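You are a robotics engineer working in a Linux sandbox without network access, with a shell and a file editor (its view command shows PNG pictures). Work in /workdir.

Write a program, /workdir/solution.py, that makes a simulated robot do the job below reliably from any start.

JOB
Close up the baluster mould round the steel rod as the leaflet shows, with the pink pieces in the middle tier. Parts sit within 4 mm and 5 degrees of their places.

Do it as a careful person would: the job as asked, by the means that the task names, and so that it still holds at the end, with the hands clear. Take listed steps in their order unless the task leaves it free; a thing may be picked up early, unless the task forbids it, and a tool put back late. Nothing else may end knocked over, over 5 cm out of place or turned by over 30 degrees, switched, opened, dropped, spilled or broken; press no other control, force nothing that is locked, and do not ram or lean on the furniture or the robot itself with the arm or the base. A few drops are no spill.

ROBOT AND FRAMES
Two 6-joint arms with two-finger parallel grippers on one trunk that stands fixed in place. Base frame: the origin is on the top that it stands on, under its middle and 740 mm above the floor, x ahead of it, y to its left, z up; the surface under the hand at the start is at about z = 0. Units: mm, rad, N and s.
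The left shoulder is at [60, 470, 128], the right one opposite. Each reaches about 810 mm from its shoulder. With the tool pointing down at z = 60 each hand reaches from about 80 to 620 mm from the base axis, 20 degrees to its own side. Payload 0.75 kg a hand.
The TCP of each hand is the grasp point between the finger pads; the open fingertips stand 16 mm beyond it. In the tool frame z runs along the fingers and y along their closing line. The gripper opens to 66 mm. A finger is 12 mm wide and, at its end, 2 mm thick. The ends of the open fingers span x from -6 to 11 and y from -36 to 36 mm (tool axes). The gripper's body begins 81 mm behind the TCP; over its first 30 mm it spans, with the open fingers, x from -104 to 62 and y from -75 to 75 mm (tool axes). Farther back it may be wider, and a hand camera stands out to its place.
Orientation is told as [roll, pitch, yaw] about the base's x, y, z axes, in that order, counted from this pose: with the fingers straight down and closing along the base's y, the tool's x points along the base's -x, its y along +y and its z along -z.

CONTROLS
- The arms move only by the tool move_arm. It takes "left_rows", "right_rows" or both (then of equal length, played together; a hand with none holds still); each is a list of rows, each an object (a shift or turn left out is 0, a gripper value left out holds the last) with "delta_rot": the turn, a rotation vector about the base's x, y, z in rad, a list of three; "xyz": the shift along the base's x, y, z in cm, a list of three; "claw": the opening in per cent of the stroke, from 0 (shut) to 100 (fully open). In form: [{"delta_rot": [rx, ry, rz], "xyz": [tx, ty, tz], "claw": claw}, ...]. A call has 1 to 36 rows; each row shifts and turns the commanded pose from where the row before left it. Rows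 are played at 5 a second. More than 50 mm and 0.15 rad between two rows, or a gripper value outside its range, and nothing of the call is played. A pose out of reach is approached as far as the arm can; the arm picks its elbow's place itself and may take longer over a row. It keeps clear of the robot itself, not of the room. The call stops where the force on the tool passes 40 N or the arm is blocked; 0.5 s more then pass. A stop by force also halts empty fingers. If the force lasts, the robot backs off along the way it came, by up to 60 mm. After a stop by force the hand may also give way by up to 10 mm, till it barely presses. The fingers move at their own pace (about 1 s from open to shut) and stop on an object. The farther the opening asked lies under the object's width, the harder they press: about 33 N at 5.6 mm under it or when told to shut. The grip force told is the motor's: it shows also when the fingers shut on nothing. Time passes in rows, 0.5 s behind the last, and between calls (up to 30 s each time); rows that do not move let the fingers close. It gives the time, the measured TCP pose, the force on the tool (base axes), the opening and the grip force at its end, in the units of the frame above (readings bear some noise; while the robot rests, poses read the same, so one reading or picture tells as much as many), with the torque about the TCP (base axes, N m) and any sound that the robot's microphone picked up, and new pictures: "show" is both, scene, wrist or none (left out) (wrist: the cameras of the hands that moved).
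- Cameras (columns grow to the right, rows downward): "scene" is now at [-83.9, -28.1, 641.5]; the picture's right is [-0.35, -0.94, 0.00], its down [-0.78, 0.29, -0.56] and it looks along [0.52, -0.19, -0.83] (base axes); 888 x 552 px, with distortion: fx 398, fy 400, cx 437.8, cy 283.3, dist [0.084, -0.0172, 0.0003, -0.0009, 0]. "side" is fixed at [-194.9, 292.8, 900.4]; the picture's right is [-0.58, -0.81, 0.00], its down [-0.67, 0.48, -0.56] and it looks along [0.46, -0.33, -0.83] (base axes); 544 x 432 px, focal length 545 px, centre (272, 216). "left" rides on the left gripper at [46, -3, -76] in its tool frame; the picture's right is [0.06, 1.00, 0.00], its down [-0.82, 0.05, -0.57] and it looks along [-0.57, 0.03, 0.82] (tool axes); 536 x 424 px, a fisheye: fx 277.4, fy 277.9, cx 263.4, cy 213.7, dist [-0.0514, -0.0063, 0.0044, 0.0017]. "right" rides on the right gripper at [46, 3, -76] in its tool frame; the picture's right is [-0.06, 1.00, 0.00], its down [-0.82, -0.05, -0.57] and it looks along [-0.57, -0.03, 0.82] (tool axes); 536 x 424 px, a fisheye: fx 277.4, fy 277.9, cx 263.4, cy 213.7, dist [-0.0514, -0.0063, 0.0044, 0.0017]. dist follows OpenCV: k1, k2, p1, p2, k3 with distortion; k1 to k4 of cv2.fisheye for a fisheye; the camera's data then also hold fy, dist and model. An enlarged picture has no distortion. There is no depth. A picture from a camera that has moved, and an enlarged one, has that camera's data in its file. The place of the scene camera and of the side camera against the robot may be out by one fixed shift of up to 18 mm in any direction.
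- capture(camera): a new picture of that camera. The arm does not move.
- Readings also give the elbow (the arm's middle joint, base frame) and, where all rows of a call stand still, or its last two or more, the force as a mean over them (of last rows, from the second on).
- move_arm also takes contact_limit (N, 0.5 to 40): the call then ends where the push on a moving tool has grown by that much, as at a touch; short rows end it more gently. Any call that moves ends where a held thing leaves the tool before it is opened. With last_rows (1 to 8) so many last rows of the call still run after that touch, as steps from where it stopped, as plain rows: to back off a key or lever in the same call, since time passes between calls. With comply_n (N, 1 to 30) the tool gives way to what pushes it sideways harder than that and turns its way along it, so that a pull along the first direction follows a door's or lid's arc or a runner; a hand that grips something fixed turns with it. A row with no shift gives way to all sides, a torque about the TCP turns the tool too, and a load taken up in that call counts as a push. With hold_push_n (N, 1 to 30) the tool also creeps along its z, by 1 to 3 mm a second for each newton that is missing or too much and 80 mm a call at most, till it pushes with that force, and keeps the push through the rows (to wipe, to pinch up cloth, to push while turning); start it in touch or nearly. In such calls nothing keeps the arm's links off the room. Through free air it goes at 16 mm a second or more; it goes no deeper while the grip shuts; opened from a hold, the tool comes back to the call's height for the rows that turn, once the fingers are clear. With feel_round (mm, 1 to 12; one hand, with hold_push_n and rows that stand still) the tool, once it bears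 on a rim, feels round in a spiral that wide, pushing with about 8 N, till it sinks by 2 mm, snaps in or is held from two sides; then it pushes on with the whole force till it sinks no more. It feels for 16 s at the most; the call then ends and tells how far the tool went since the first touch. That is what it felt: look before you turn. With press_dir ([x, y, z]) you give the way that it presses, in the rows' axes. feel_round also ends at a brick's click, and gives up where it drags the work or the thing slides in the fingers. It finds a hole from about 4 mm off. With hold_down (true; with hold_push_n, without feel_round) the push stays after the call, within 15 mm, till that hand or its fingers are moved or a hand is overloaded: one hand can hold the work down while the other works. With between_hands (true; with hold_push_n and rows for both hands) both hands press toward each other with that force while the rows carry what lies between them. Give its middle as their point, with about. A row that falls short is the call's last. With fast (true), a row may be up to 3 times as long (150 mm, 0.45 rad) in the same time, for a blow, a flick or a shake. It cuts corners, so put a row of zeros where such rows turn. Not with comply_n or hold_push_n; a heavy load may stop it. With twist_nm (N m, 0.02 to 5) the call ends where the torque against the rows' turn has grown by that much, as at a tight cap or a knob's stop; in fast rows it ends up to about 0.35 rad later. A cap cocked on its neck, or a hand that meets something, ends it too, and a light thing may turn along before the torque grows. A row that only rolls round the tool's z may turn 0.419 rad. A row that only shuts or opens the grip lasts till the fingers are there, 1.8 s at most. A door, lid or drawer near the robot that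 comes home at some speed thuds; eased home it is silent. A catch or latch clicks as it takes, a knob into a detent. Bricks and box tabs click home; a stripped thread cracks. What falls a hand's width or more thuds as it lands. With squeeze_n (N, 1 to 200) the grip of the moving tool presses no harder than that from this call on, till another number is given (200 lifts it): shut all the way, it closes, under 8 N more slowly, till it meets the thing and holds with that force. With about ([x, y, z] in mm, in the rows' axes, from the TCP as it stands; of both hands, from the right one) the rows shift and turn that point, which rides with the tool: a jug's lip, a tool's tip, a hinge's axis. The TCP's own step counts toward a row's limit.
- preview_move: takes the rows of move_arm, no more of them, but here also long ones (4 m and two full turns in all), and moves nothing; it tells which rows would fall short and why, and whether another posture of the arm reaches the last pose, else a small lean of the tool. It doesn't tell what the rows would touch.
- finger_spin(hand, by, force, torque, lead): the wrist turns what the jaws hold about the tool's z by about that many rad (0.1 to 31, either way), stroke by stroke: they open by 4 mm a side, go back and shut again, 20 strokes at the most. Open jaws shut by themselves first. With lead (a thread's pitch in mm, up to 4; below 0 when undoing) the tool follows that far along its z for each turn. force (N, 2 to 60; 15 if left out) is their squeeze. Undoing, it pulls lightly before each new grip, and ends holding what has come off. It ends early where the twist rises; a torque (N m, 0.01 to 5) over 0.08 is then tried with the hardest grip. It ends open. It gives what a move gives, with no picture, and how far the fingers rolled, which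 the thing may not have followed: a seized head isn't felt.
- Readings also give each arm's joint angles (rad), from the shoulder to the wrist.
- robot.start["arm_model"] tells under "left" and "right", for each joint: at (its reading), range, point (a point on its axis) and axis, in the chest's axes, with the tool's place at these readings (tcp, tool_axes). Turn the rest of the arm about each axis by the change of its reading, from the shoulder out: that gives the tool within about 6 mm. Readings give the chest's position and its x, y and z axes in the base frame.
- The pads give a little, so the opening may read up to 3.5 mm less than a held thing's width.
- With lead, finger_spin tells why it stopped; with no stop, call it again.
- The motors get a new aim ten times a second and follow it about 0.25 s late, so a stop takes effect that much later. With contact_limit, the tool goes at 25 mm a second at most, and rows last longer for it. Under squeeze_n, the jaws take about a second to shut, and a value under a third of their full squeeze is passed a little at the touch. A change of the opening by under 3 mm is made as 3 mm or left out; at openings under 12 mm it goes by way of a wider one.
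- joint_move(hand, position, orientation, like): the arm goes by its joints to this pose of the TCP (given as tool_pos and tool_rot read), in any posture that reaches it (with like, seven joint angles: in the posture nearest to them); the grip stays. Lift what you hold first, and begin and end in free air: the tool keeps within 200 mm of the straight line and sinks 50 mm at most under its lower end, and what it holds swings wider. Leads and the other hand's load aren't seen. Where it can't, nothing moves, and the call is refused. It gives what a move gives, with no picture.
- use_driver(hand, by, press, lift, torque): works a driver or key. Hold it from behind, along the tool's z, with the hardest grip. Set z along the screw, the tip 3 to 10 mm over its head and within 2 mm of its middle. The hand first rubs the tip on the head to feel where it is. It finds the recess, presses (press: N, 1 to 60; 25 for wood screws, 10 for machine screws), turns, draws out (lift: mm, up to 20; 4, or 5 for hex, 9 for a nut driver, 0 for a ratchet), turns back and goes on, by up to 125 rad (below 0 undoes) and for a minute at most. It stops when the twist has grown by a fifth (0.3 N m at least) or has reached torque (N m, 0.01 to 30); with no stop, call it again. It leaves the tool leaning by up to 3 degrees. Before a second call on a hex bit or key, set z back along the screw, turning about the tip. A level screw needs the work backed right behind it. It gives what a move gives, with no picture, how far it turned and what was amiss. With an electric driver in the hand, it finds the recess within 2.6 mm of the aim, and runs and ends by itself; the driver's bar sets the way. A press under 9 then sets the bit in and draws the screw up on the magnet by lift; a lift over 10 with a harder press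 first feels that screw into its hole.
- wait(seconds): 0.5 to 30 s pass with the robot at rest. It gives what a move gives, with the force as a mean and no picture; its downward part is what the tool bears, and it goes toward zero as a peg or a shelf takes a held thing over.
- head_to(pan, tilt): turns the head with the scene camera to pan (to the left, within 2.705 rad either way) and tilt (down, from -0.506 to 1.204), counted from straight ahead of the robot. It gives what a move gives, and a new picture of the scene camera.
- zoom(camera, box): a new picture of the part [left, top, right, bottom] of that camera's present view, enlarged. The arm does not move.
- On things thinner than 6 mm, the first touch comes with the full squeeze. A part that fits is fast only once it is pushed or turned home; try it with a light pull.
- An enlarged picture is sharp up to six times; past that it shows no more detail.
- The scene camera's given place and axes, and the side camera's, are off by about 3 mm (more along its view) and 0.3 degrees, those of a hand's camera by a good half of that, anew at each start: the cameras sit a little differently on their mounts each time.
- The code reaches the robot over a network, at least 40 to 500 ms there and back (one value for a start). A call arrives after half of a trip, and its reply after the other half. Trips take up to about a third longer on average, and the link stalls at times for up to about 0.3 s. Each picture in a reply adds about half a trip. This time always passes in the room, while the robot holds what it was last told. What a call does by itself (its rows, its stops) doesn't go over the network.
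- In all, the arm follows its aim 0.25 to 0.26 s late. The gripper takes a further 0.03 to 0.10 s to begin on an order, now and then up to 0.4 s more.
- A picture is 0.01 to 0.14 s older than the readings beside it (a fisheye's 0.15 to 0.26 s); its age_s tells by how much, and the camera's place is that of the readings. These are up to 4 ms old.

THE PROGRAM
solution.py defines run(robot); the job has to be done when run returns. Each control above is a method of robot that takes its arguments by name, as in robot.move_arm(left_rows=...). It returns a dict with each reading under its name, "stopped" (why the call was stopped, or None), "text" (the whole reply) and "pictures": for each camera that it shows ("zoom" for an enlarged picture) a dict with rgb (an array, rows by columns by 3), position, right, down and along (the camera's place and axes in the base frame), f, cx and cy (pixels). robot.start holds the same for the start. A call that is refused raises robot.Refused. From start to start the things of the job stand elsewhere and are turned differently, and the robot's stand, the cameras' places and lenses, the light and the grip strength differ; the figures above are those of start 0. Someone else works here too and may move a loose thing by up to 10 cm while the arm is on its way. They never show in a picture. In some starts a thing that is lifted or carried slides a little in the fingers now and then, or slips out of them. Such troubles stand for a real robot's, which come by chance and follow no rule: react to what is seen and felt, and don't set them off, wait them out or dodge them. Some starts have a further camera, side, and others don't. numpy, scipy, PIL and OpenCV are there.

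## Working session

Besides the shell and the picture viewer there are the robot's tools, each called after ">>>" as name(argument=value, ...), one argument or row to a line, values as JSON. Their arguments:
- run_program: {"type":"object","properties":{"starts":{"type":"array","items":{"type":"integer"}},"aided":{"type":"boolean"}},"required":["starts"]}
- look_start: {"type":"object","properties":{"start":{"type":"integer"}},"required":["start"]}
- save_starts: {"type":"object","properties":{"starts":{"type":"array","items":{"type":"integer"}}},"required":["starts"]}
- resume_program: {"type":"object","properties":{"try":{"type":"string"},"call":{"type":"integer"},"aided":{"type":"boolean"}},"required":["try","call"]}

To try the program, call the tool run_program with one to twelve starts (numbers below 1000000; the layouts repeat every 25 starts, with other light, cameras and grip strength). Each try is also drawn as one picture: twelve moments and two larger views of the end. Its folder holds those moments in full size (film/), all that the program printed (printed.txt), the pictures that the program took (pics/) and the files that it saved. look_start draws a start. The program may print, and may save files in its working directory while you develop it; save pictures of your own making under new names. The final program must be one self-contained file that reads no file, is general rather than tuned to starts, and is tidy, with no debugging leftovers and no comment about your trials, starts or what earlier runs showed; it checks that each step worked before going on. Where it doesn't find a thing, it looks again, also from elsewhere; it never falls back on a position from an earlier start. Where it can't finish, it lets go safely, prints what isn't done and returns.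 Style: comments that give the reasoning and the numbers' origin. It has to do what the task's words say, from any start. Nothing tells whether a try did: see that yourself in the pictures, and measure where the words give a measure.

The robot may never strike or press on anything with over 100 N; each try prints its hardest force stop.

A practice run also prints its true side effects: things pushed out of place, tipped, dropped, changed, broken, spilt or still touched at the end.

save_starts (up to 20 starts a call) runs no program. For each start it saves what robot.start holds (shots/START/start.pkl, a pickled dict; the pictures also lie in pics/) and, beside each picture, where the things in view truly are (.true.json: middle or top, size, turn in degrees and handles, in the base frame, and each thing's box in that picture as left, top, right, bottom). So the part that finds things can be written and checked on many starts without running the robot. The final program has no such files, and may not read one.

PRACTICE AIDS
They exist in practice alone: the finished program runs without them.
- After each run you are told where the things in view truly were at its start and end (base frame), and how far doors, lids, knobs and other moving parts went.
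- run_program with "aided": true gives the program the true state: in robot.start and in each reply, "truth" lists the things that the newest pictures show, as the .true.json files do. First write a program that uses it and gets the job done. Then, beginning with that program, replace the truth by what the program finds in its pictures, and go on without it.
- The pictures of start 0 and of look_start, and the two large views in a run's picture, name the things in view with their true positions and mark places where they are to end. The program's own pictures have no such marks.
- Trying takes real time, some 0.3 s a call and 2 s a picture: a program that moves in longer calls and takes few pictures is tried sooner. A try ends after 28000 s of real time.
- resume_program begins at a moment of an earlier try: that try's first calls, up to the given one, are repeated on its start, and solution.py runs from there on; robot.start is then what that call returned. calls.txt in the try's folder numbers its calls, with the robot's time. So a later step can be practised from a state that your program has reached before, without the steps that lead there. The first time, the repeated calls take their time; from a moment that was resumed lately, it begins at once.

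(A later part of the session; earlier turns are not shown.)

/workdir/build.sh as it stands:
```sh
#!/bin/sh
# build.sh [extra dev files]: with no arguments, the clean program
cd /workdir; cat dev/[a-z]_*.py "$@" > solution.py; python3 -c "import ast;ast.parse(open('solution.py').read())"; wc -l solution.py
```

```bash
cd /workdir && ./build.sh && awk 'length>120' solution.py | wc -l && sed -n 1,330p solution.py
```

```text
2002 solution.py
0
"""Close the baluster mould round its steel rod, in the leaflet's order, with the pink halves in the middle tier.

The fits have about 1 mm of play, while the soft arms lie some millimetres and degrees from where they read. So
nothing is done by the readings alone: edge models of the parts are fitted to the scene camera's enlarged picture
and the hand camera's picture at once, which tells where the part, its seat and the hand truly are. Each step is
planned, picked, fitted, let go and looked at. After a setback the hands draw back, everything is sought afresh,
and the step is planned again. Lengths are in mm, angles in rad unless degrees are named; poses are 4 x 4 matrices.
"""
import copy
from collections import namedtuple
from contextlib import suppress
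from functools import cache
from itertools import islice

import cv2
import numpy as np
from scipy.spatial.transform import Rotation

UP = np.array([0.0, 0.0, 1.0])
STILL = np.eye(4)


# ----------------------------------------------------------------------------- poses
def rot(vector):
    return Rotation.from_rotvec(np.asarray(vector, float)).as_matrix()


def rotvec(matrix):
    return Rotation.from_matrix(matrix).as_rotvec()


def pose(position=(0, 0, 0), rotation=None):
    T = np.eye(4)
    T[:3, 3] = position
    if rotation is not None:
        T[:3, :3] = rotation
    return T


def flat(x, y, z, yaw):
    return pose((x, y, z), rot(UP * yaw))


def inv(T):
    return pose(-T[:3, :3].T @ T[:3, 3], T[:3, :3].T)


def apply(T, points):
    return np.asarray(points, float) @ T[:3, :3].T + T[:3, 3]


def shifted(T, shift):
    return pose(T[:3, 3] + shift, T[:3, :3])


def nudged(T, step, about):
    """T shifted by step[:3] and turned by step[3:] round the point `about`, in the outer frame."""
    R = rot(step[3:])
    return pose(about + R @ (T[:3, 3] - about) + step[:3], R @ T[:3, :3])


def between(A, B):
    """The shift and the turn that take pose A to pose B."""
    return np.r_[B[:3, 3] - A[:3, 3], rotvec(B[:3, :3] @ A[:3, :3].T)]


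def blend(A, B, share):
    return nudged(A, between(A, B) * share, A[:3, 3])


def yaw_of(T):
    return np.arctan2(T[1, 0], T[0, 0])


def tilt_of(T):
    return np.degrees(np.arccos(np.clip(T[2, 2], -1, 1)))


def wrap(angle, period=2 * np.pi):
    return (angle + period / 2) % period - period / 2


def norm(vector):
    return float(np.linalg.norm(vector))


def first(pair):
    return pair[0]


# ----------------------------------------------------------------------------- shapes
def ring(radius, z, start=0.0, end=2 * np.pi):
    angle = np.linspace(start, end, 40)
    return np.c_[radius * np.cos(angle), radius * np.sin(angle), np.full(40, z)]


def outline(corners, z):
    """The sides of a closed polygon at height z."""
    points = [(x, y, z) for x, y in corners]
    return list(zip(points, points[1:] + points[:1]))


def oblong(a, b):
    return [(a, b), (-a, b), (-a, -b), (a, -b)]


def prism(corners, low, high):
    return outline(corners, low) + outline(corners, high) + [((x, y, low), (x, y, high)) for x, y in corners]


def in_box(P, a, b, low, high):
    return (abs(P[..., 0]) < a) & (abs(P[..., 1]) < b) & (P[..., 2] > low) & (P[..., 2] < high)


def radius_of(P):
    return np.hypot(P[..., 0], P[..., 1])


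def lattice(low, high, pitch):
    axes = [np.linspace(a, b, int((b - a) / pitch) + 2) for a, b in zip(low, high)]
    return np.stack(np.meshgrid(*axes), -1).reshape(-1, 3)


def box_points(low, high, pitch):
    grid = lattice(low, high, pitch)
    return grid[np.any((grid == low) | (grid == high), 1)]


class Shape:
    """A part as the cameras see it: points on its sharp edges and a test for what is solid.

    `cones` lists round walls as (r_low, z_low, r_high, z_high): their outline depends on the view.
    """

    def __init__(self, colour, lines, solid, cones=(), pitch=2.5, boxes=None):
        self.colour, self.solid, self.cones = colour, solid, cones
        points, tangents = [], []
        for line in lines:
            line = np.asarray(line, float)
            steps = np.diff(line, axis=0)
            run = np.r_[0, np.cumsum(np.linalg.norm(steps, axis=1))]
            count = max(1, int(run[-1] / pitch))
            at = (np.arange(count) + 0.5) * run[-1] / count
            points.append(np.stack([np.interp(at, run, line[:, k]) for k in range(3)], 1))
            tangents.append(steps[np.searchsorted(run, at) - 1])
        self.points = np.concatenate(points)
        self.tangents = np.concatenate(tangents)
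        self.tangents /= np.linalg.norm(self.tangents, axis=1, keepdims=True)
        self.low, self.high = self.points.min(0), self.points.max(0)
        self.middle = (self.low + self.high) / 2
        self.reach = np.linalg.norm(self.points - self.middle, axis=1).max()
        grid = lattice(self.low + 0.5, self.high - 0.5, 3.5)
        self.filling = grid[solid(grid)]
        self.boxes = boxes or [(self.low, self.high)]

    def edges(self, eye):
        """Edge points and their directions for a camera at `eye`, all in the part's frame."""
        points, tangents = [self.points], [self.tangents]
        for r0, z0, r1, z1 in self.cones:
            # A ray grazes a cone where the wall's normal is square to it.
            grazing = (r0 + (r1 - r0) / (z1 - z0) * (eye[2] - z0)) / max(radius_of(eye), 1e-6)
            if abs(grazing) < 1:
                for side in (1, -1):
                    angle = np.arctan2(eye[1], eye[0]) + side * np.arccos(grazing)
                    out = np.array([np.cos(angle), np.sin(angle), 0])
                    low, run = out * r0 + UP * z0, out * (r1 - r0) + UP * (z1 - z0)
                    share = np.arange(1, norm(run), 2.0) / norm(run)
                    points.append(low + share[:, None] * run)
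                    tangents.append(np.tile(run / norm(run), (len(share), 1)))
        return np.concatenate(points), np.concatenate(tangents)


# The sizes below are the parts' own, from fitting their edges to enlarged pictures. a and b are half the length
# and width, H the height; sa, sb and h size a spigot, pa and pb the pocket for it, L and w a lug, ch a chamfer.
def half_shape(colour, waist, a=50.03, b=43.87, sa=46.04, sb=39.86, h=8, H=50, ch=1.5, mouth=25.82, lip=4):
    """Half a tier. Origin: the cavity's axis at the foot; the parting face is y = 0, the back at +y."""
    def cavity(z):
        return mouth + (waist - mouth) * np.sin(np.pi * np.clip((z - lip) / (H - 2 * lip), 0, 1))

    def open_outline(x, y, z):
        return [((x, 0, z), (x, y, z)), ((x, y, z), (-x, y, z)), ((-x, y, z), (-x, 0, z))]

    lines = []
    for face, edge, shoulder in ((0, ch, h), (H, H - ch, H - h)):
        lines += open_outline(sa - ch, sb - ch, face) + open_outline(sa, sb, edge)
        lines += open_outline(sa, sb, shoulder) + open_outline(a, b, shoulder) + [ring(mouth, face, 0, np.pi)]
        for s in (1, -1):
            lines += [((s * mouth, 0, face), (s * (sa - ch), 0, face)), ((s * sa, 0, shoulder), (s * a, 0, shoulder))]
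            lines += [((s * sa, y, edge), (s * sa, y, shoulder)) for y in (0, sb)]
    z = np.linspace(lip, H - lip, 23)
    for s in (1, -1):
        lines += [((s * a, y, h), (s * a, y, H - h)) for y in (0, b)] + [np.c_[s * cavity(z), 0 * z, z]]

    def solid(P):
        inset = np.clip(abs(P[..., 2] - H / 2) - (H / 2 - ch), 0, None)
        block = in_box(P, a, b, h, H - h) | in_box(P, sa - inset, sb - inset, 0, H)
        return block & (P[..., 1] > 0) & (radius_of(P) > cavity(P[..., 2]))

    return Shape(colour, lines, solid)


def lugged_outline(a, b, L, w):
    side = [(a, -b), (a, -w), (L, -w), (L, w), (a, w), (a, b)]
    return side + [(-x, -y) for x, y in side]


def lugged_boxes(a, b, L, w, H):
    return [((-a, -b, 0), (a, b, H)), ((-L, -w, 0), (L, w, H))]


def frame_shape(a=56.74, b=50.75, L=81.75, w=10.8, H=14.4, pa=46.97, pb=40.93):
    def solid(P):
        return (in_box(P, a, b, 0, H) | in_box(P, L, w, 0, H)) & ~in_box(P, pa, pb, -1, H + 1)

    lines = prism(lugged_outline(a, b, L, w), 0, H) + prism(oblong(pa, pb), 0, H)
    return Shape("blue", lines, solid, boxes=lugged_boxes(a, b, L, w, H))


def plate_shape(a=56.75, b=50.74, L=81.8, w=10.85, H=19.43, hole=15.85, recess=8.7):
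    def solid(P):
        body = (in_box(P, a, b, 0, H) | in_box(P, L, w, 0, H)) & (radius_of(P) > hole)
        return body & ~in_box(P, 47, 41, -1, recess)

    lines = prism(lugged_outline(a, b, L, w), 0, H) + [ring(hole, H), ring(hole, recess)]
    return Shape("green", lines, solid, boxes=lugged_boxes(a, b, L, w, H))


def base_shape(a=65.77, b=59.78, low=8.2, H=36.8, pa=47.02, pb=40.93, floor=30, hole=4.4):
    def solid(P):
        return in_box(P, a, b, 0, H) & ~in_box(P, pa, pb, floor, H + 1)

    lines = prism(oblong(a, b), low, H) + prism(oblong(pa, pb), floor, H) + [ring(hole, floor)]
    foot_plate = ((-a - 20, -b - 20, 0), (a + 20, b + 20, low))
    return Shape("yellow", lines, solid, boxes=[((-a, -b, 0), (a, b, H)), foot_plate])


def spout_shape(top=26, H=38, foot=23, neck=10, inner=22.9, bore=12.3, ledge=12.1, plug=15):
    def solid(P):
        r, z = radius_of(P), P[..., 2]
        outer = np.where(z > neck, foot + (top - foot) * (z - neck) / (H - neck), plug)
        return (z > 0) & (z < H) & (r < outer) & (r > np.where(z > ledge, outer - (top - inner), bore))

    lines = [ring(top, H), ring(inner, H), ring(foot, neck), ring(bore, ledge), ring(plug, 0)]
    return Shape("orange", lines, solid, cones=[(foot, neck, top, H)], pitch=2)


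def rod_shape(r=4, H=190, ch=1.3):
    def solid(P):
        to_end = H / 2 - abs(P[..., 2] - H / 2)
        return (radius_of(P) < np.minimum(r, r - ch + to_end) - 0.1) & (to_end > 0)

    lines = [ring(r - ch, 0), ring(r, ch), ring(r, H - ch), ring(r - ch, H)]
    return Shape("steel", lines, solid, cones=[(r, ch, r, H - ch)], pitch=1)


def holder_shape(a=29.75, H=35.7):
    return Shape("brown", prism(oblong(a, a), 0, H), lambda P: in_box(P, a, a, 0, H))


def leaflet_shape(a=210, H=297):
    """An A3 sheet. Origin: the middle of its foot; it stands leaning back."""
    return Shape("paper", prism(oblong(a, 1), 0, H), lambda P: in_box(P, a, 1, 0, H), boxes=[((-a, -1, 0), (a, 80, H))])


class Hand:
    """The gripper as a solid in the tool frame, measured on pictures of it. The tips are at z = 16."""

    middle, reach = np.array([0.0, 0.0, -100.0]), 150.0
    RAIL = ((-24, -75, -100), (24, 75, -74))
    WRIST = ((-30, -32, -230), (30, 32, -100))
    CAMERA = ((24, -14, -94), (62, 14, -72))
    MOUNT = ((-110, -24, -137), (-55, 24, -86))
    BRACKET = ((-55, -12, -125), (-24, 12, -98))

    def __init__(self, opening, boxes=(RAIL, WRIST, CAMERA, MOUNT, BRACKET)):
        self.opening, self.boxes = opening, boxes

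    def finger(self, back):
        """Half width, inner and outer face of a finger, `back` mm behind its tip."""
        half = self.opening / 2
        return np.minimum(5.5 + 0.34 * back, 29), half + 0.1 * back, half + 2 + np.minimum(0.45 * back, 24)

    def solid(self, P):
        back = 16 - P[..., 2]
        width, inner, outer = self.finger(back)
        across = abs(P[..., 1])
        hit = (back > -1) & (back < 92) & (abs(P[..., 0]) < width + 1) & (across > inner - 1) & (across < outer + 1)
        for low, high in self.boxes:
            hit |= np.all((P > low) & (P < high), -1)
        return hit

    def finger_points(self):
        back = np.arange(0, 92, 7.0)
        width, inner, outer = self.finger(back)
        rib = 5.5 + 0.1 * back  # the outer side is only a rib
        return np.concatenate([np.c_[a * x, s * y, 16 - back]
                               for a in (-1, 0, 1) for s in (-1, 1) for x, y in ((width, inner), (rib, outer))])

    def body_points(self):
        return np.concatenate([box_points(low, high, 16) for low, high in self.boxes])


class Forearm:
    """What the forearm hides: a bar along z, from the wrist to the elbow."""

    middle, reach = np.array([0.0, 0.0, 140.0]), 180.0

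    @staticmethod
    def solid(P):
        return radius_of(P) < 36


WHITE, PINK = half_shape("white", 17), half_shape("pink", 34)
FRAME, PLATE, BASE, SPOUT = frame_shape(), plate_shape(), base_shape(), spout_shape()
ROD, HOLDER, LEAFLET = rod_shape(), holder_shape(), leaflet_shape()


# ----------------------------------------------------------------------------- pictures
# Hue (degrees), saturation and value of each paint, in a picture scaled so that the table is grey at 1.
PAINTS = {
    "white": ((-60, 300), (0, 0.13), (1.35, 9)),
    "paper": ((-60, 300), (0, 0.13), (1.5, 9)),
    "pink": ((-14, 11), (0.17, 0.6), (0.7, 9)),
    "orange": ((8, 29), (0.63, 1), (0.4, 9)),
    "brown": ((13, 31), (0.33, 0.63), (0.4, 1.5)),
    "yellow": ((32, 58), (0.3, 1), (0.6, 9)),
    "green": ((100, 160), (0.14, 1), (0.3, 9)),
    "blue": ((198, 238), (0.18, 1), (0.3, 9)),
    "steel": ((-60, 300), (0, 0.3), (0.55, 9)),
}
```

>>> run_program(
  starts=[21,142,155,46],
)

```text
start 21: the program ran to its end; ended at 901 s after 537 calls; force stops 0; side effects: none; picture: runs/039_start21/film.png
truly, at the start (base frame, mm): steel rod middle [500.0, 232.0, 101.0], turned -123.0 degrees; white mould piece middle [156.0, 75.0, 25.0], turned -131.0 degrees; white mould piece middle [402.0, 264.0, 25.0], turned 83.0 degrees; blue frame middle [138.0, -216.0, 8.0], turned 8.0 degrees; pink mould piece middle [168.0, 249.0, 25.0], turned -99.0 degrees; pink mould piece middle [372.0, 131.0, 25.0], turned 92.0 degrees; blue frame middle [259.0, -536.0, 8.0], turned 101.0 degrees; white mould piece middle [301.0, 99.0, 25.0], turned -94.0 degrees; white mould piece middle [325.0, 254.0, 25.0], turned 80.0 degrees; green top plate middle [404.0, -323.0, 10.0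], turned -163.0 degrees; pouring spout middle [462.0, -556.0, 19.0], turned 96.0 degrees; rod holder middle [500.0, 232.0, 18.0], turned -123.0 degrees; leaflet middle [658.0, -64.0, 133.0], turned -95.0 degrees
truly, at the end (base frame, mm): steel rod middle [320.0, -100.0, 105.0], turned -113.0 degrees; white mould piece middle [343.0, -100.0, 55.0], turned -90.0 degrees; white mould piece middle [299.0, -100.0, 55.0], turned 90.0 degrees; blue frame middle [320.0, -100.0, 130.0], turned 90.0 degrees; pink mould piece middle [342.0, -99.0, 105.0], turned -90.0 degrees; pink mould piece middle [298.0, -100.0, 105.0], turned 90.0 degrees; blue frame middle [320.0, -100.0, 80.0], turned 90.0 degrees; white mould piece middle [342.0, -100.0, 155.0], turned -90.0 degrees; white mould piece middle [298.0, -100.0, 155.0], turned 90.0 degrees; green top plate middle [320.0, -100.0, 182.0], turned 90.0 degrees; pouring spout middle [320.0, -99.0, 201.0], turned 98.0 degrees; rod holder middle [498.0, 234.0, 18.0], turned -123.0 degrees
setback: the frame isn't where it should be
setback: it left the fingers
the mould is closed

start 142: the program ran to its end; ended at 1197 s after 636 calls; force stops 0; side effects: none; picture: runs/039_start142/film.png
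truly, at the start (base frame, mm): steel rod middle [464.0, 108.0, 101.0], turned -88.0 degrees; white mould piece middle [204.0, 84.0, 25.0], turned -98.0 degrees; white mould piece middle [421.0, 269.0, 25.0], turned 95.0 degrees; blue frame middle [150.0, -142.0, 8.0], turned 79.0 degrees; pink mould piece middle [124.0, 231.0, 25.0], turned -118.0 degrees; pink mould piece middle [511.0, -41.0, 25.0], turned 117.0 degrees; blue frame middle [370.0, -478.0, 8.0], turned -157.0 degrees; white mould piece middle [308.0, 83.0, 25.0], turned -98.0 degrees; white mould piece middle [313.0, 264.0, 25.0], turned 100.0 degrees; green top plate middle [443.0, -282.0, 10.0], turned 112.0 degrees; pouring spout middle [626.0, -411.0, 19.0], turned -35.0 degrees; rod holder middle [464.0, 108.0, 18.0], turned -88.0 degrees; leaflet middle [673.0, -71.0, 133.0], turned -90.0 degrees
truly, at the end (base frame, mm): steel rod middle [320.0, -100.0, 105.0], turned -14.0 degrees; white mould piece middle [342.0, -102.0, 155.0], turned -89.0 degrees; white mould piece middle [299.0, -101.0, 55.0], turned 90.0 degrees; blue frame middle [321.0, -102.0, 130.0], turned 91.0 degrees; pink mould piece middle [298.0, -102.0, 105.0], turned 91.0 degrees; pink mould piece middle [342.0, -101.0, 105.0], turned -89.0 degrees; blue frame middle [320.0, -101.0, 80.0], turned 91.0 degrees; white mould piece middle [342.0, -100.0, 55.0], turned -90.0 degrees; white mould piece middle [298.0, -102.0, 155.0], turned 91.0 degrees; green top plate middle [319.0, -102.0, 182.0], turned 91.0 degrees; pouring spout middle [320.0, -101.0, 201.0], turned 51.0 degrees
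setback: it left the fingers
the mould is closed

start 155: the program ran to its end; ended at 939 s after 514 calls; force stops 0; side effects: none; picture: runs/039_start155/film.png
truly, at the start (base frame, mm): steel rod middle [500.0, 258.0, 101.0], turned -68.0 degrees; white mould piece middle [166.0, 153.0, 25.0], turned -102.0 degrees; white mould piece middle [398.0, 342.0, 25.0], turned 78.0 degrees; blue frame middle [488.0, -39.0, 8.0], turned 89.0 degrees; pink mould piece middle [173.0, 302.0, 25.0], turned -101.0 degrees; pink mould piece middle [449.0, 146.0, 25.0], turned 89.0 degrees; blue frame middle [260.0, -379.0, 8.0], turned -90.0 degrees; white mould piece middle [322.0, 202.0, 25.0], turned -88.0 degrees; white mould piece middle [316.0, 377.0, 25.0], turned 100.0 degrees; green top plate middle [447.0, -276.0, 10.0], turned -31.0 degrees; pouring spout middle [429.0, -415.0, 19.0], turned -145.0 degrees; rod holder middle [500.0, 258.0, 18.0], turned -68.0 degrees; leaflet middle [662.0, 49.0, 133.0], turned -89.0 degrees; drying plaster roundel middle [680.0, 550.0, 13.0], turned -90.0 degrees
truly, at the end (base frame, mm): steel rod middle [320.0, 0.0, 105.0], turned -106.0 degrees; white mould piece middle [343.0, 0.0, 155.0], turned -90.0 degrees; white mould piece middle [298.0, 1.0, 55.0], turned 90.0 degrees; blue frame middle [321.0, 1.0, 80.0], turned 90.0 degrees; pink mould piece middle [299.0, 1.0, 105.0], turned 90.0 degrees; pink mould piece middle [343.0, 1.0, 105.0], turned -90.0 degrees; blue frame middle [320.0, 1.0, 130.0], turned -90.0 degrees; white mould piece middle [342.0, 1.0, 55.0], turned -90.0 degrees; white mould piece middle [299.0, 0.0, 155.0], turned 90.0 degrees; green top plate middle [320.0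, -1.0, 182.0], turned -90.0 degrees; pouring spout middle [319.0, -1.0, 201.0], turned -175.0 degrees; rod holder middle [498.0, 258.0, 18.0], turned -68.0 degrees
setback: the frame isn't where it should be
the mould is closed

start 46: the program ran to its end; ended at 898 s after 498 calls; force stops 0; side effects: none; picture: runs/039_start46/film.png
truly, at the start (base frame, mm): steel rod middle [500.0, 232.0, 101.0], turned -123.0 degrees; white mould piece middle [156.0, 75.0, 25.0], turned -131.0 degrees; white mould piece middle [402.0, 264.0, 25.0], turned 83.0 degrees; blue frame middle [138.0, -216.0, 8.0], turned 8.0 degrees; pink mould piece middle [168.0, 249.0, 25.0], turned -99.0 degrees; pink mould piece middle [372.0, 131.0, 25.0], turned 92.0 degrees; blue frame middle [259.0, -536.0, 8.0], turned 101.0 degrees; white mould piece middle [301.0, 99.0, 25.0], turned -94.0 degrees; white mould piece middle [325.0, 254.0, 25.0], turned 80.0 degrees; green top plate middle [404.0, -323.0, 10.0], turned -163.0 degrees; pouring spout middle [462.0, -556.0, 19.0], turned 96.0 degrees; rod holder middle [500.0, 232.0, 18.0], turned -123.0 degrees; leaflet middle [658.0, -64.0, 133.0], turned -95.0 degrees
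truly, at the end (base frame, mm): steel rod middle [320.0, -100.0, 105.0], turned -133.0 degrees; white mould piece middle [343.0, -100.0, 55.0], turned -90.0 degrees; white mould piece middle [299.0, -100.0, 55.0], turned 90.0 degrees; blue frame middle [321.0, -100.0, 130.0], turned -90.0 degrees; pink mould piece middle [344.0, -101.0, 105.0], turned -90.0 degrees; pink mould piece middle [299.0, -101.0, 105.0], turned 91.0 degrees; blue frame middle [321.0, -100.0, 80.0], turned 90.0 degrees; white mould piece middle [343.0, -100.0, 155.0], turned -90.0 degrees; white mould piece middle [299.0, -100.0, 155.0], turned 90.0 degrees; green top plate middle [320.0, -100.0, 182.0], turned -90.0 degrees; pouring spout middle [319.0, -100.0, 201.0], turned 97.0 degrees; rod holder middle [500.0, 232.0, 18.0], turned -123.0 degrees
the mould is closed
```

```bash
cd /workdir && sed -n 330,700p solution.py
```

```text
}


def table_grey(picture):
    """The camera's cast: the middle colour where the grey table lies, without the black arms in front of it."""
    view = View(picture)
    pixels = view.project(lattice((100, -400, 0), (520, 400, 0), 8))
    colours = sample(view.smooth, pixels[view.shows(pixels)])
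    brightness = colours.sum(1)
    return np.median(colours[brightness > 0.6 * np.percentile(brightness, 70)], 0)


class View:
    """One picture and its camera. `frame` moves the camera's told place into the frame worked in."""

    def __init__(self, picture, frame=np.eye(4), grey=(96, 88, 84)):
        axes = np.stack([picture[k] for k in ("right", "down", "along")], 1)
        self.T = frame @ pose(picture["position"], Rotation.from_matrix(axes).as_matrix())
        self.focal = np.array([picture["f"], picture.get("fy", picture["f"])])
        self.centre = np.array([picture["cx"], picture["cy"]]) - 0.5  # pixel centres count from 0
        self.dist = np.asarray(picture.get("dist", np.zeros(5)), float)
        self.fisheye = picture.get("model") == "fisheye"
        self.rgb = np.ascontiguousarray(picture["rgb"][..., :3])
        self.size = np.array(self.rgb.shape[1::-1])
        self.smooth = cv2.GaussianBlur(self.rgb.astype(np.float32), (0, 0), 0.8)
        self.hsv = cv2.cvtColor(self.smooth / np.float32(grey), cv2.COLOR_RGB2HSV)
        self.hsv[..., 0] = (self.hsv[..., 0] + 60) % 360 - 60
        self.gaps = {}

    @property
    def eye(self):
        return self.T[:3, 3]

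    def moved(self, move):
        view = copy.copy(self)
        view.T = move @ self.T
        return view

    def paint(self, colour):
        low, high = np.array(PAINTS[colour], float).T
        return cv2.inRange(self.hsv, low, high) > 0

    def edge_gaps(self, colour):
        """For each of 8 directions, every pixel's distance from the nearest such edge that borders this paint."""
        if colour not in self.gaps:
            dx, dy = (cv2.Sobel(self.smooth, cv2.CV_32F, *d) for d in ((1, 0), (0, 1)))
            channel = (dx * dx + dy * dy).argmax(-1)[..., None]
            dx, dy = (np.take_along_axis(d, channel, -1)[..., 0] for d in (dx, dy))
            edges = cv2.Canny(dx.astype(np.int16), dy.astype(np.int16), 12, 24, L2gradient=True) > 0
            painted = cv2.morphologyEx(self.paint(colour).astype(np.uint8), cv2.MORPH_OPEN, np.ones((2, 2)))
            edges &= cv2.dilate(painted, np.ones((9, 9))) > 0
            angle = np.arctan2(dy, dx)
            kinds = [edges & (abs(wrap(angle - k * np.pi / 8, np.pi)) < 0.35) for k in range(8)]
            self.gaps[colour] = np.stack([cv2.distanceTransform((~e).astype(np.uint8), cv2.DIST_L2, 3) for e in kinds])
        return self.gaps[colour]

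    def project(self, points):
        q = (points - self.eye) @ self.T[:3, :3]
        k = self.dist
        if self.fisheye:
            r = np.maximum(radius_of(q), 1e-9)
            t = np.arctan2(r, q[..., 2])
            s = np.minimum(t * t, 2.0)
            xy = q[..., :2] * (t * (1 + s * (k[0] + s * (k[1] + s * (k[2] + s * k[3])))) / r)[..., None]
        else:
            xy = q[..., :2] / np.maximum(q[..., 2:], 1.0)
            x, y = xy[..., 0], xy[..., 1]
            s = np.minimum(x * x + y * y, 3.0)
            skew = np.stack([2 * k[2] * x * y + k[3] * (s + 2 * x * x), 2 * k[3] * x * y + k[2] * (s + 2 * y * y)], -1)
            xy = xy * (1 + s * (k[0] + s * (k[1] + s * k[4])))[..., None] + skew
        return xy * self.focal + self.centre

    def shows(self, pixels, margin=4):
        inside = np.all((pixels > margin) & (pixels < self.size - 1 - margin), -1)
        if self.fisheye:  # the lens draws a circle as wide as the picture
            inside &= np.linalg.norm(pixels - self.centre, axis=-1) < self.size[0] / 2 - margin
        return inside

    def rays(self, pixels):
        K = np.array([[self.focal[0], 0, self.centre[0]], [0, self.focal[1], self.centre[1]], [0, 0, 1]])
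        undo = cv2.fisheye.undistortPoints if self.fisheye else cv2.undistortPoints
        xy = undo(np.asarray(pixels, float).reshape(-1, 1, 2), K, self.dist)[:, 0]
        return np.c_[xy, np.ones(len(xy))] @ self.T[:3, :3].T

    def on_level(self, pixels, z):
        rays = self.rays(pixels)
        return self.eye + rays * (z - self.eye[2]) / np.minimum(rays[:, 2:], -1e-3)

    def scale(self, point):
        """Pixels a millimetre at this point."""
        return self.focal[0] / norm(point - self.eye)


def sample(image, pixels):
    grid = pixels.reshape(len(pixels), -1, 2).astype(np.float32)
    values = cv2.remap(image, grid[..., 0], grid[..., 1], cv2.INTER_LINEAR, borderMode=cv2.BORDER_REPLICATE)
    return values.reshape(pixels.shape[:-1] + image.shape[2:])


RAY_STEPS = np.r_[0.6, 1.2, 2, 3, np.arange(4.5, 30, 1.5), np.arange(30, 130, 3.0), np.arange(130, 250, 6.0),
                  np.arange(250, 560, 20.0)]


def unhidden(points, eye, bodies):
    """Which points no body, given as (shape, pose), hides from the eye."""
    length = np.linalg.norm(eye - points, axis=1, keepdims=True)
    rays = (eye - points) / length
    free = np.ones(len(points), bool)
    for shape, T in bodies:
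        # Only the steps inside a ball round the body are tested.
        toward = apply(T, shape.middle) - points
        nearest = np.sum(toward * rays, 1, keepdims=True)
        chord = (shape.reach + 1) ** 2 - np.sum(toward ** 2, 1, keepdims=True) + nearest ** 2
        ray, step = np.nonzero(((RAY_STEPS - nearest) ** 2 < chord) & (RAY_STEPS < 0.85 * length) & free[:, None])
        free[ray[shape.solid(apply(inv(T), points[ray] + rays[ray] * RAY_STEPS[step, None]))]] = False
    return free


class Edges:
    """The edges of a part that one view can see, with how they move in the picture when the part does."""

    def __init__(self, view, shape, T, others, about):
        points, tangents = shape.edges(apply(inv(T), view.eye))
        world = apply(T, points)
        keep = view.shows(view.project(world))
        keep[keep] = unhidden(world[keep], view.eye, [(shape, T)] + list(others))
        world, tangents = world[keep], tangents[keep] @ T[:3, :3].T
        along = view.project(world + 0.5 * tangents) - view.project(world - 0.5 * tangents)
        length = np.linalg.norm(along, axis=1)
        clear = length > 0.25 * view.scale(about)  # an edge seen end on tells nothing
        self.view, self.local, world = view, points[keep][clear], world[clear]
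        self.pixels = view.project(world)
        self.along = along[clear] / length[clear, None]
        self.normal = self.along @ np.array([[0.0, 1.0], [-1.0, 0.0]])
        shift = np.stack([view.project(world + 0.5 * e) - view.project(world - 0.5 * e) for e in np.eye(3)], -1)
        self.motion = np.concatenate([shift, np.cross((world - about)[:, None], shift)], -1)
        self.across = np.einsum("nk,nkj->nj", self.normal, self.motion)

    def peaks(self, span):
        """Colour steps within `span` pixels across each edge point: their offsets, and weights from 0 to 1."""
        offsets = np.arange(-span - 2, span + 3, dtype=float)
        grid = (self.pixels[:, None, None] + offsets[:, None, None] * self.normal[:, None, None]
                + np.array([-3, -1.5, 0, 1.5, 3])[:, None] * self.along[:, None, None])
        profile = sample(self.view.smooth, grid).mean(2)
        slope = np.linalg.norm(profile[:, 2:] - profile[:, :-2], axis=-1)
        before, here, after = slope[:, :-2], slope[:, 1:-1], slope[:, 2:]
        top = (here > before) & (here >= after)
        fine = 0.5 * (before - after) / np.minimum(before - 2 * here + after, -1e-6)
        # Grain and the table's streaks give steps of up to about 6 grey levels.
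        return offsets[2:-2] + np.where(top, fine, 0), np.where(top, here ** 4 / (here ** 4 + 8.0 ** 4), 0)


class Fit:
    """A part's pose, the share of its visible edges that the picture bears out, and their number."""

    def __init__(self, T, support=0.0, count=0):
        self.T, self.support, self.count = T, support, count

    def good(self, least=0.62):
        """A right fit has 0.7 to 0.9 of its edges borne out; the rest are too faint to see."""
        return self.support >= least and self.count >= 20


def spread(shift, turn_degrees):
    """How far a guess may be off along and about x, y, z (one sigma)."""
    return np.maximum(np.r_[np.broadcast_to(shift, 3), np.radians(np.broadcast_to(turn_degrees, 3))], 1e-5)


def refine(sights, about, sigma, drift=0.0, widths=(3.0, 2.0, 1.4, 1.0)):
    """Pull edges onto the nearest colour steps, by up to two rigid moves round the point `about`.

    A sight is (view, shape, pose, what may hide it, signs). The signs say how each move shifts that shape against
    that camera: +1 for the move of the part itself, -1 for the move of the hand that carries the camera.
    `sigma` holds the moves softly to zero, or to -`drift`. Returns the moves and a Fit for each sight.
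    """
    moves = [np.eye(4)] * (len(sigma) // 6)
    fits = [Fit(sight[2]) for sight in sights]
    for width in widths:
        seen = []
        for fit, (view, shape, T, others, signs) in zip(fits, sights):
            for move, sign in zip(moves, signs):
                T = {1: move, 0: np.eye(4), -1: inv(move)}[sign] @ T
            edges = Edges(view, shape, T, others, about)
            fit.support, fit.count = 0.0, len(edges.pixels)
            if fit.count:
                seen.append((fit, np.kron(signs, edges.across), *edges.peaks(int(3 * width) + 1)))
        step = np.zeros(len(sigma))
        for _ in range(8):
            stiffness, pull = np.diag(sigma ** -2.0), -(drift + step) / sigma ** 2
            for fit, J, offsets, strength in seen:
                miss = offsets - (J @ step)[:, None]
                likely = strength * np.exp(-0.5 * (miss / width) ** 2)
                best = np.arange(len(J)), likely.argmax(1)
                weighted = J.T * likely[best] / 1.5 ** 2  # points on one edge share their error: 1.5 pixels each
                stiffness, pull = stiffness + weighted @ J, pull + weighted @ miss[best]
                fit.support = float(likely[best].mean())
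            step += np.linalg.solve(stiffness, pull)
        moves = [nudged(move, part, about) for move, part in zip(moves, step.reshape(-1, 6))]
        drift = drift + step
    return moves, fits


def polish(view, shape, T, sigma, others=(), drift=0.0, widths=(3.0, 2.0, 1.4, 1.0)):
    """`refine` for one part in one picture."""
    (move,), (fit,) = refine([(view, shape, T, others, (1,))], apply(T, shape.middle), sigma, drift, widths)
    fit.T = move @ T
    return fit


def search(view, shape, guess, sigma, others=(), pivot=None):
    """Fits of the part round a rough guess, best first: an annealed swarm of poses on the edge maps, then `refine`.

    The guess's turn is uncertain about `pivot`, which for a hand's camera is the hand and not the part.
    """
    about = apply(guess, shape.middle)
    edges = Edges(view, shape, guess, others, about)
    if len(edges.pixels) < 12:
        return [Fit(guess)]
    rng = np.random.default_rng(len(edges.pixels))
    some = rng.permutation(len(edges.pixels))[:160]
    pixels, motion = edges.pixels[some], edges.motion[some].reshape(-1, 6)
    kind = np.round(np.arctan2(edges.normal[some, 1], edges.normal[some, 0]) * 8 / np.pi).astype(int) % 8
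    gaps = view.edge_gaps(shape.colour)
    root = np.diag(sigma)
    if pivot is not None:
        root[:3, 3:] = np.cross(root[3:, 3:].T, about - pivot).T
    # Stir the swarm by equal amounts in the picture, whichever way the pose changes.
    stiffness = root.T @ motion.T @ motion @ root / len(pixels)

    def merit(swarm, width):
        at = pixels + (swarm @ root.T @ motion.T).reshape(len(swarm), -1, 2)
        u, v = np.moveaxis(np.clip(np.round(at), 0, view.size - 1).astype(int), -1, 0)
        return (1 / (1 + (gaps[kind, v, u] / width) ** 2)).mean(1) - 0.004 * (swarm ** 2).sum(1)

    swarm = rng.normal(size=(4000, 6)) * 1.2
    swarm[0] = 0
    widths = np.geomspace(np.clip(0.3 * np.sqrt(np.trace(stiffness)), 3, 14), 1.8, 9)
    score = merit(swarm, widths[0])
    tribes = []
    while len(tribes) < 6 and score.max() > -9:
        tribes.append(swarm[score.argmax()])
        apart = swarm - tribes[-1]
        score[np.einsum("ni,ij,nj->n", apart, stiffness, apart) < (1.5 * widths[0]) ** 2] = -10
    found = []
    for leader in tribes:
        kin = leader[None]
        for width in widths:
            stir = np.linalg.cholesky(np.linalg.inv(stiffness / (0.55 * width) ** 2 + 4 * np.eye(6)))
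            kin = np.r_[kin, kin[rng.integers(len(kin), size=300)] + rng.normal(size=(300, 6)) @ stir.T]
            score = merit(kin, width)
            kin = kin[np.argsort(-score)[:10]]
        found.append((score.max(), kin[0]))
    found.sort(key=lambda f: -f[0])
    loose = np.sqrt((root ** 2).sum(1))
    fits = [polish(view, shape, nudged(guess, root @ step, about), loose, others, root @ step, (4, 3, 2, 1.4, 1))
            for step in [np.zeros(6)] + [step for _, step in found[:3]]]
    return sorted(fits, key=lambda fit: -fit.support)


def silhouette(pixels, size):
    """The patch that these closely set pixels cover."""
    patch = np.zeros(size[::-1], np.uint8)
    patch[tuple(pixels[np.all((pixels >= 0) & (pixels < size), 1)].T[::-1])] = 1
    return cv2.morphologyEx(patch, cv2.MORPH_CLOSE, np.ones((5, 5)))


def patches(view, colour):
    """Where a wide picture may show a thing of this paint."""
    value = view.hsv[..., 2]
    if colour == "white":  # in an arm's shadow white is no brighter than the lit table, so compare it nearby
        return (view.hsv[..., 1] < 0.13) & (value > 1.35 / 80 * cv2.medianBlur(np.uint8(value * 80), 81).clip(55))
    if colour == "steel":  # as grey as the table, the rod shows only as a streak of gleam and shade, 4 pixels wide
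        return view.paint(colour) & (abs(value * 80 / cv2.medianBlur(np.uint8(value * 80), 11).clip(40) - 1) > 0.08)
    if colour == "paper":  # fill in the drawings
        return cv2.morphologyEx(view.paint(colour).astype(np.uint8), cv2.MORPH_CLOSE, np.ones((1, 45)))
    return view.paint(colour)


def sightings(view, shape, stances, within, known=()):
    """Rough poses of a part in a wide picture, best first: its silhouette is slid over its paint.

    `stances` are the poses tried, all round the origin; `within` tells which places on the table count.
    What the `known` bodies cover is left out.
    """
    rim = 300
    mask = patches(view, shape.colour)
    mask = np.pad(mask.astype(np.float32), rim, constant_values=0.4)  # what can't be seen speaks neither way
    for other, T in known:
        pixels = np.round(view.project(apply(T, other.filling))).astype(int) + rim
        mask[silhouette(pixels, view.size + 2 * rim) > 0] = 0.25
    level = apply(stances[0], shape.middle)[2]
    cell = int(np.clip(0.7 * shape.reach, 24, 60))
    found = []
    for u in range(0, view.size[0], cell):
        for v in range(0, view.size[1], cell):
            centre = view.on_level([u + cell / 2, v + cell / 2], level)[0]
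            if (mask[rim + v:rim + v + cell, rim + u:rim + u + cell] > 0.5).mean() < 0.08 or not within(centre, 100):
                continue
            for stance in stances:
                middle = apply(stance, shape.middle)
                T = shifted(stance, (centre - middle) * [1, 1, 0])
                pixels = np.round(view.project(apply(T, shape.filling))).astype(int)
                low, high = pixels.min(0) - 6, pixels.max(0) + 7
                slide = int(0.75 * cell)
                window = mask[max(rim + low[1] - slide, 0):rim + high[1] + slide,
                              max(rim + low[0] - slide, 0):rim + high[0] + slide]
                if window.shape != tuple(high - low + 2 * slide)[::-1]:
                    continue
                inside = silhouette(pixels - low, high - low)
                around = cv2.dilate(inside, np.ones((9, 9))) - inside
                weights = inside / inside.sum() - 0.8 * around / around.sum()  # a neighbour may fill a bit of the rim
                score = cv2.matchTemplate(window, weights.astype(np.float32), cv2.TM_CCORR)
                _, best, _, at = cv2.minMaxLoc(score)
                middle = apply(T, shape.middle)
                there = view.on_level(view.project(middle) + at - slide, middle[2])[0]
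                if best > 0.3 and within(there, 0):
                    found.append((best, shifted(T, there - middle)))
    return sorted(found, key=lambda f: -f[0])


class Head:
    """The scene camera. `frame` takes out the error of its told place, once the base has been seen."""

    def __init__(self, robot):
        self.robot, self.frame = robot, np.eye(4)
        self.picture = self.first = robot.start["pictures"]["scene"]
        self.home = self.angles = tuple(robot.start["head pan, tilt"])
        self.grey = table_grey(self.picture)

    @property
    def last(self):
        return View(self.picture, self.frame, self.grey)

    def wide(self, angles):
        """A new picture with the head at this pan and tilt."""
        if angles == self.angles:
            reply = self.robot.capture(camera="scene")
        else:
            reply = self.robot.head_to(pan=float(angles[0]), tilt=float(angles[1]))
        self.picture, self.angles = reply["pictures"]["scene"], angles
        return self.last

    def settle(self, frame):
        """Take the present view, with this correction, as the usual one."""
        self.frame, self.first, self.home = frame, self.picture, self.angles

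    def face(self, part):
        """Have a part in view, if possible with the head as it was when `frame` was measured."""
        view, angles = View(self.first, self.frame), self.home
        if view.shows(view.project(apply(part.T, part.shape.points))).mean() < 0.8:
            toward = part.middle - view.eye
            angles = (np.arctan2(toward[1], toward[0]), min(np.arctan2(-toward[2], radius_of(toward)), 1.2))
        if angles != self.angles:
            self.wide(angles)

    def close(self, *bodies):
        """An enlarged picture round some parts: six times, which is still sharp, or as much as holds them."""
        view = self.last
        pixels = view.project(np.concatenate([apply(T, shape.points) for shape, T in bodies]))
        low, high = pixels.min(0) - 14, pixels.max(0) + 14
        size = np.round(view.size * np.clip(((high - low) / view.size).max(), 1 / 6, 1))
        corner = np.round(np.clip((low + high - size) / 2, 0, view.size - size))
        reply = self.robot.zoom(camera="scene", box=[int(v) for v in np.r_[corner, corner + size]])
        return View(reply["pictures"]["zoom"], self.frame, self.grey)


# ----------------------------------------------------------------------------- arms
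FINGERS_DOWN = np.diag([-1.0, 1.0, -1.0])


class Chain:
```

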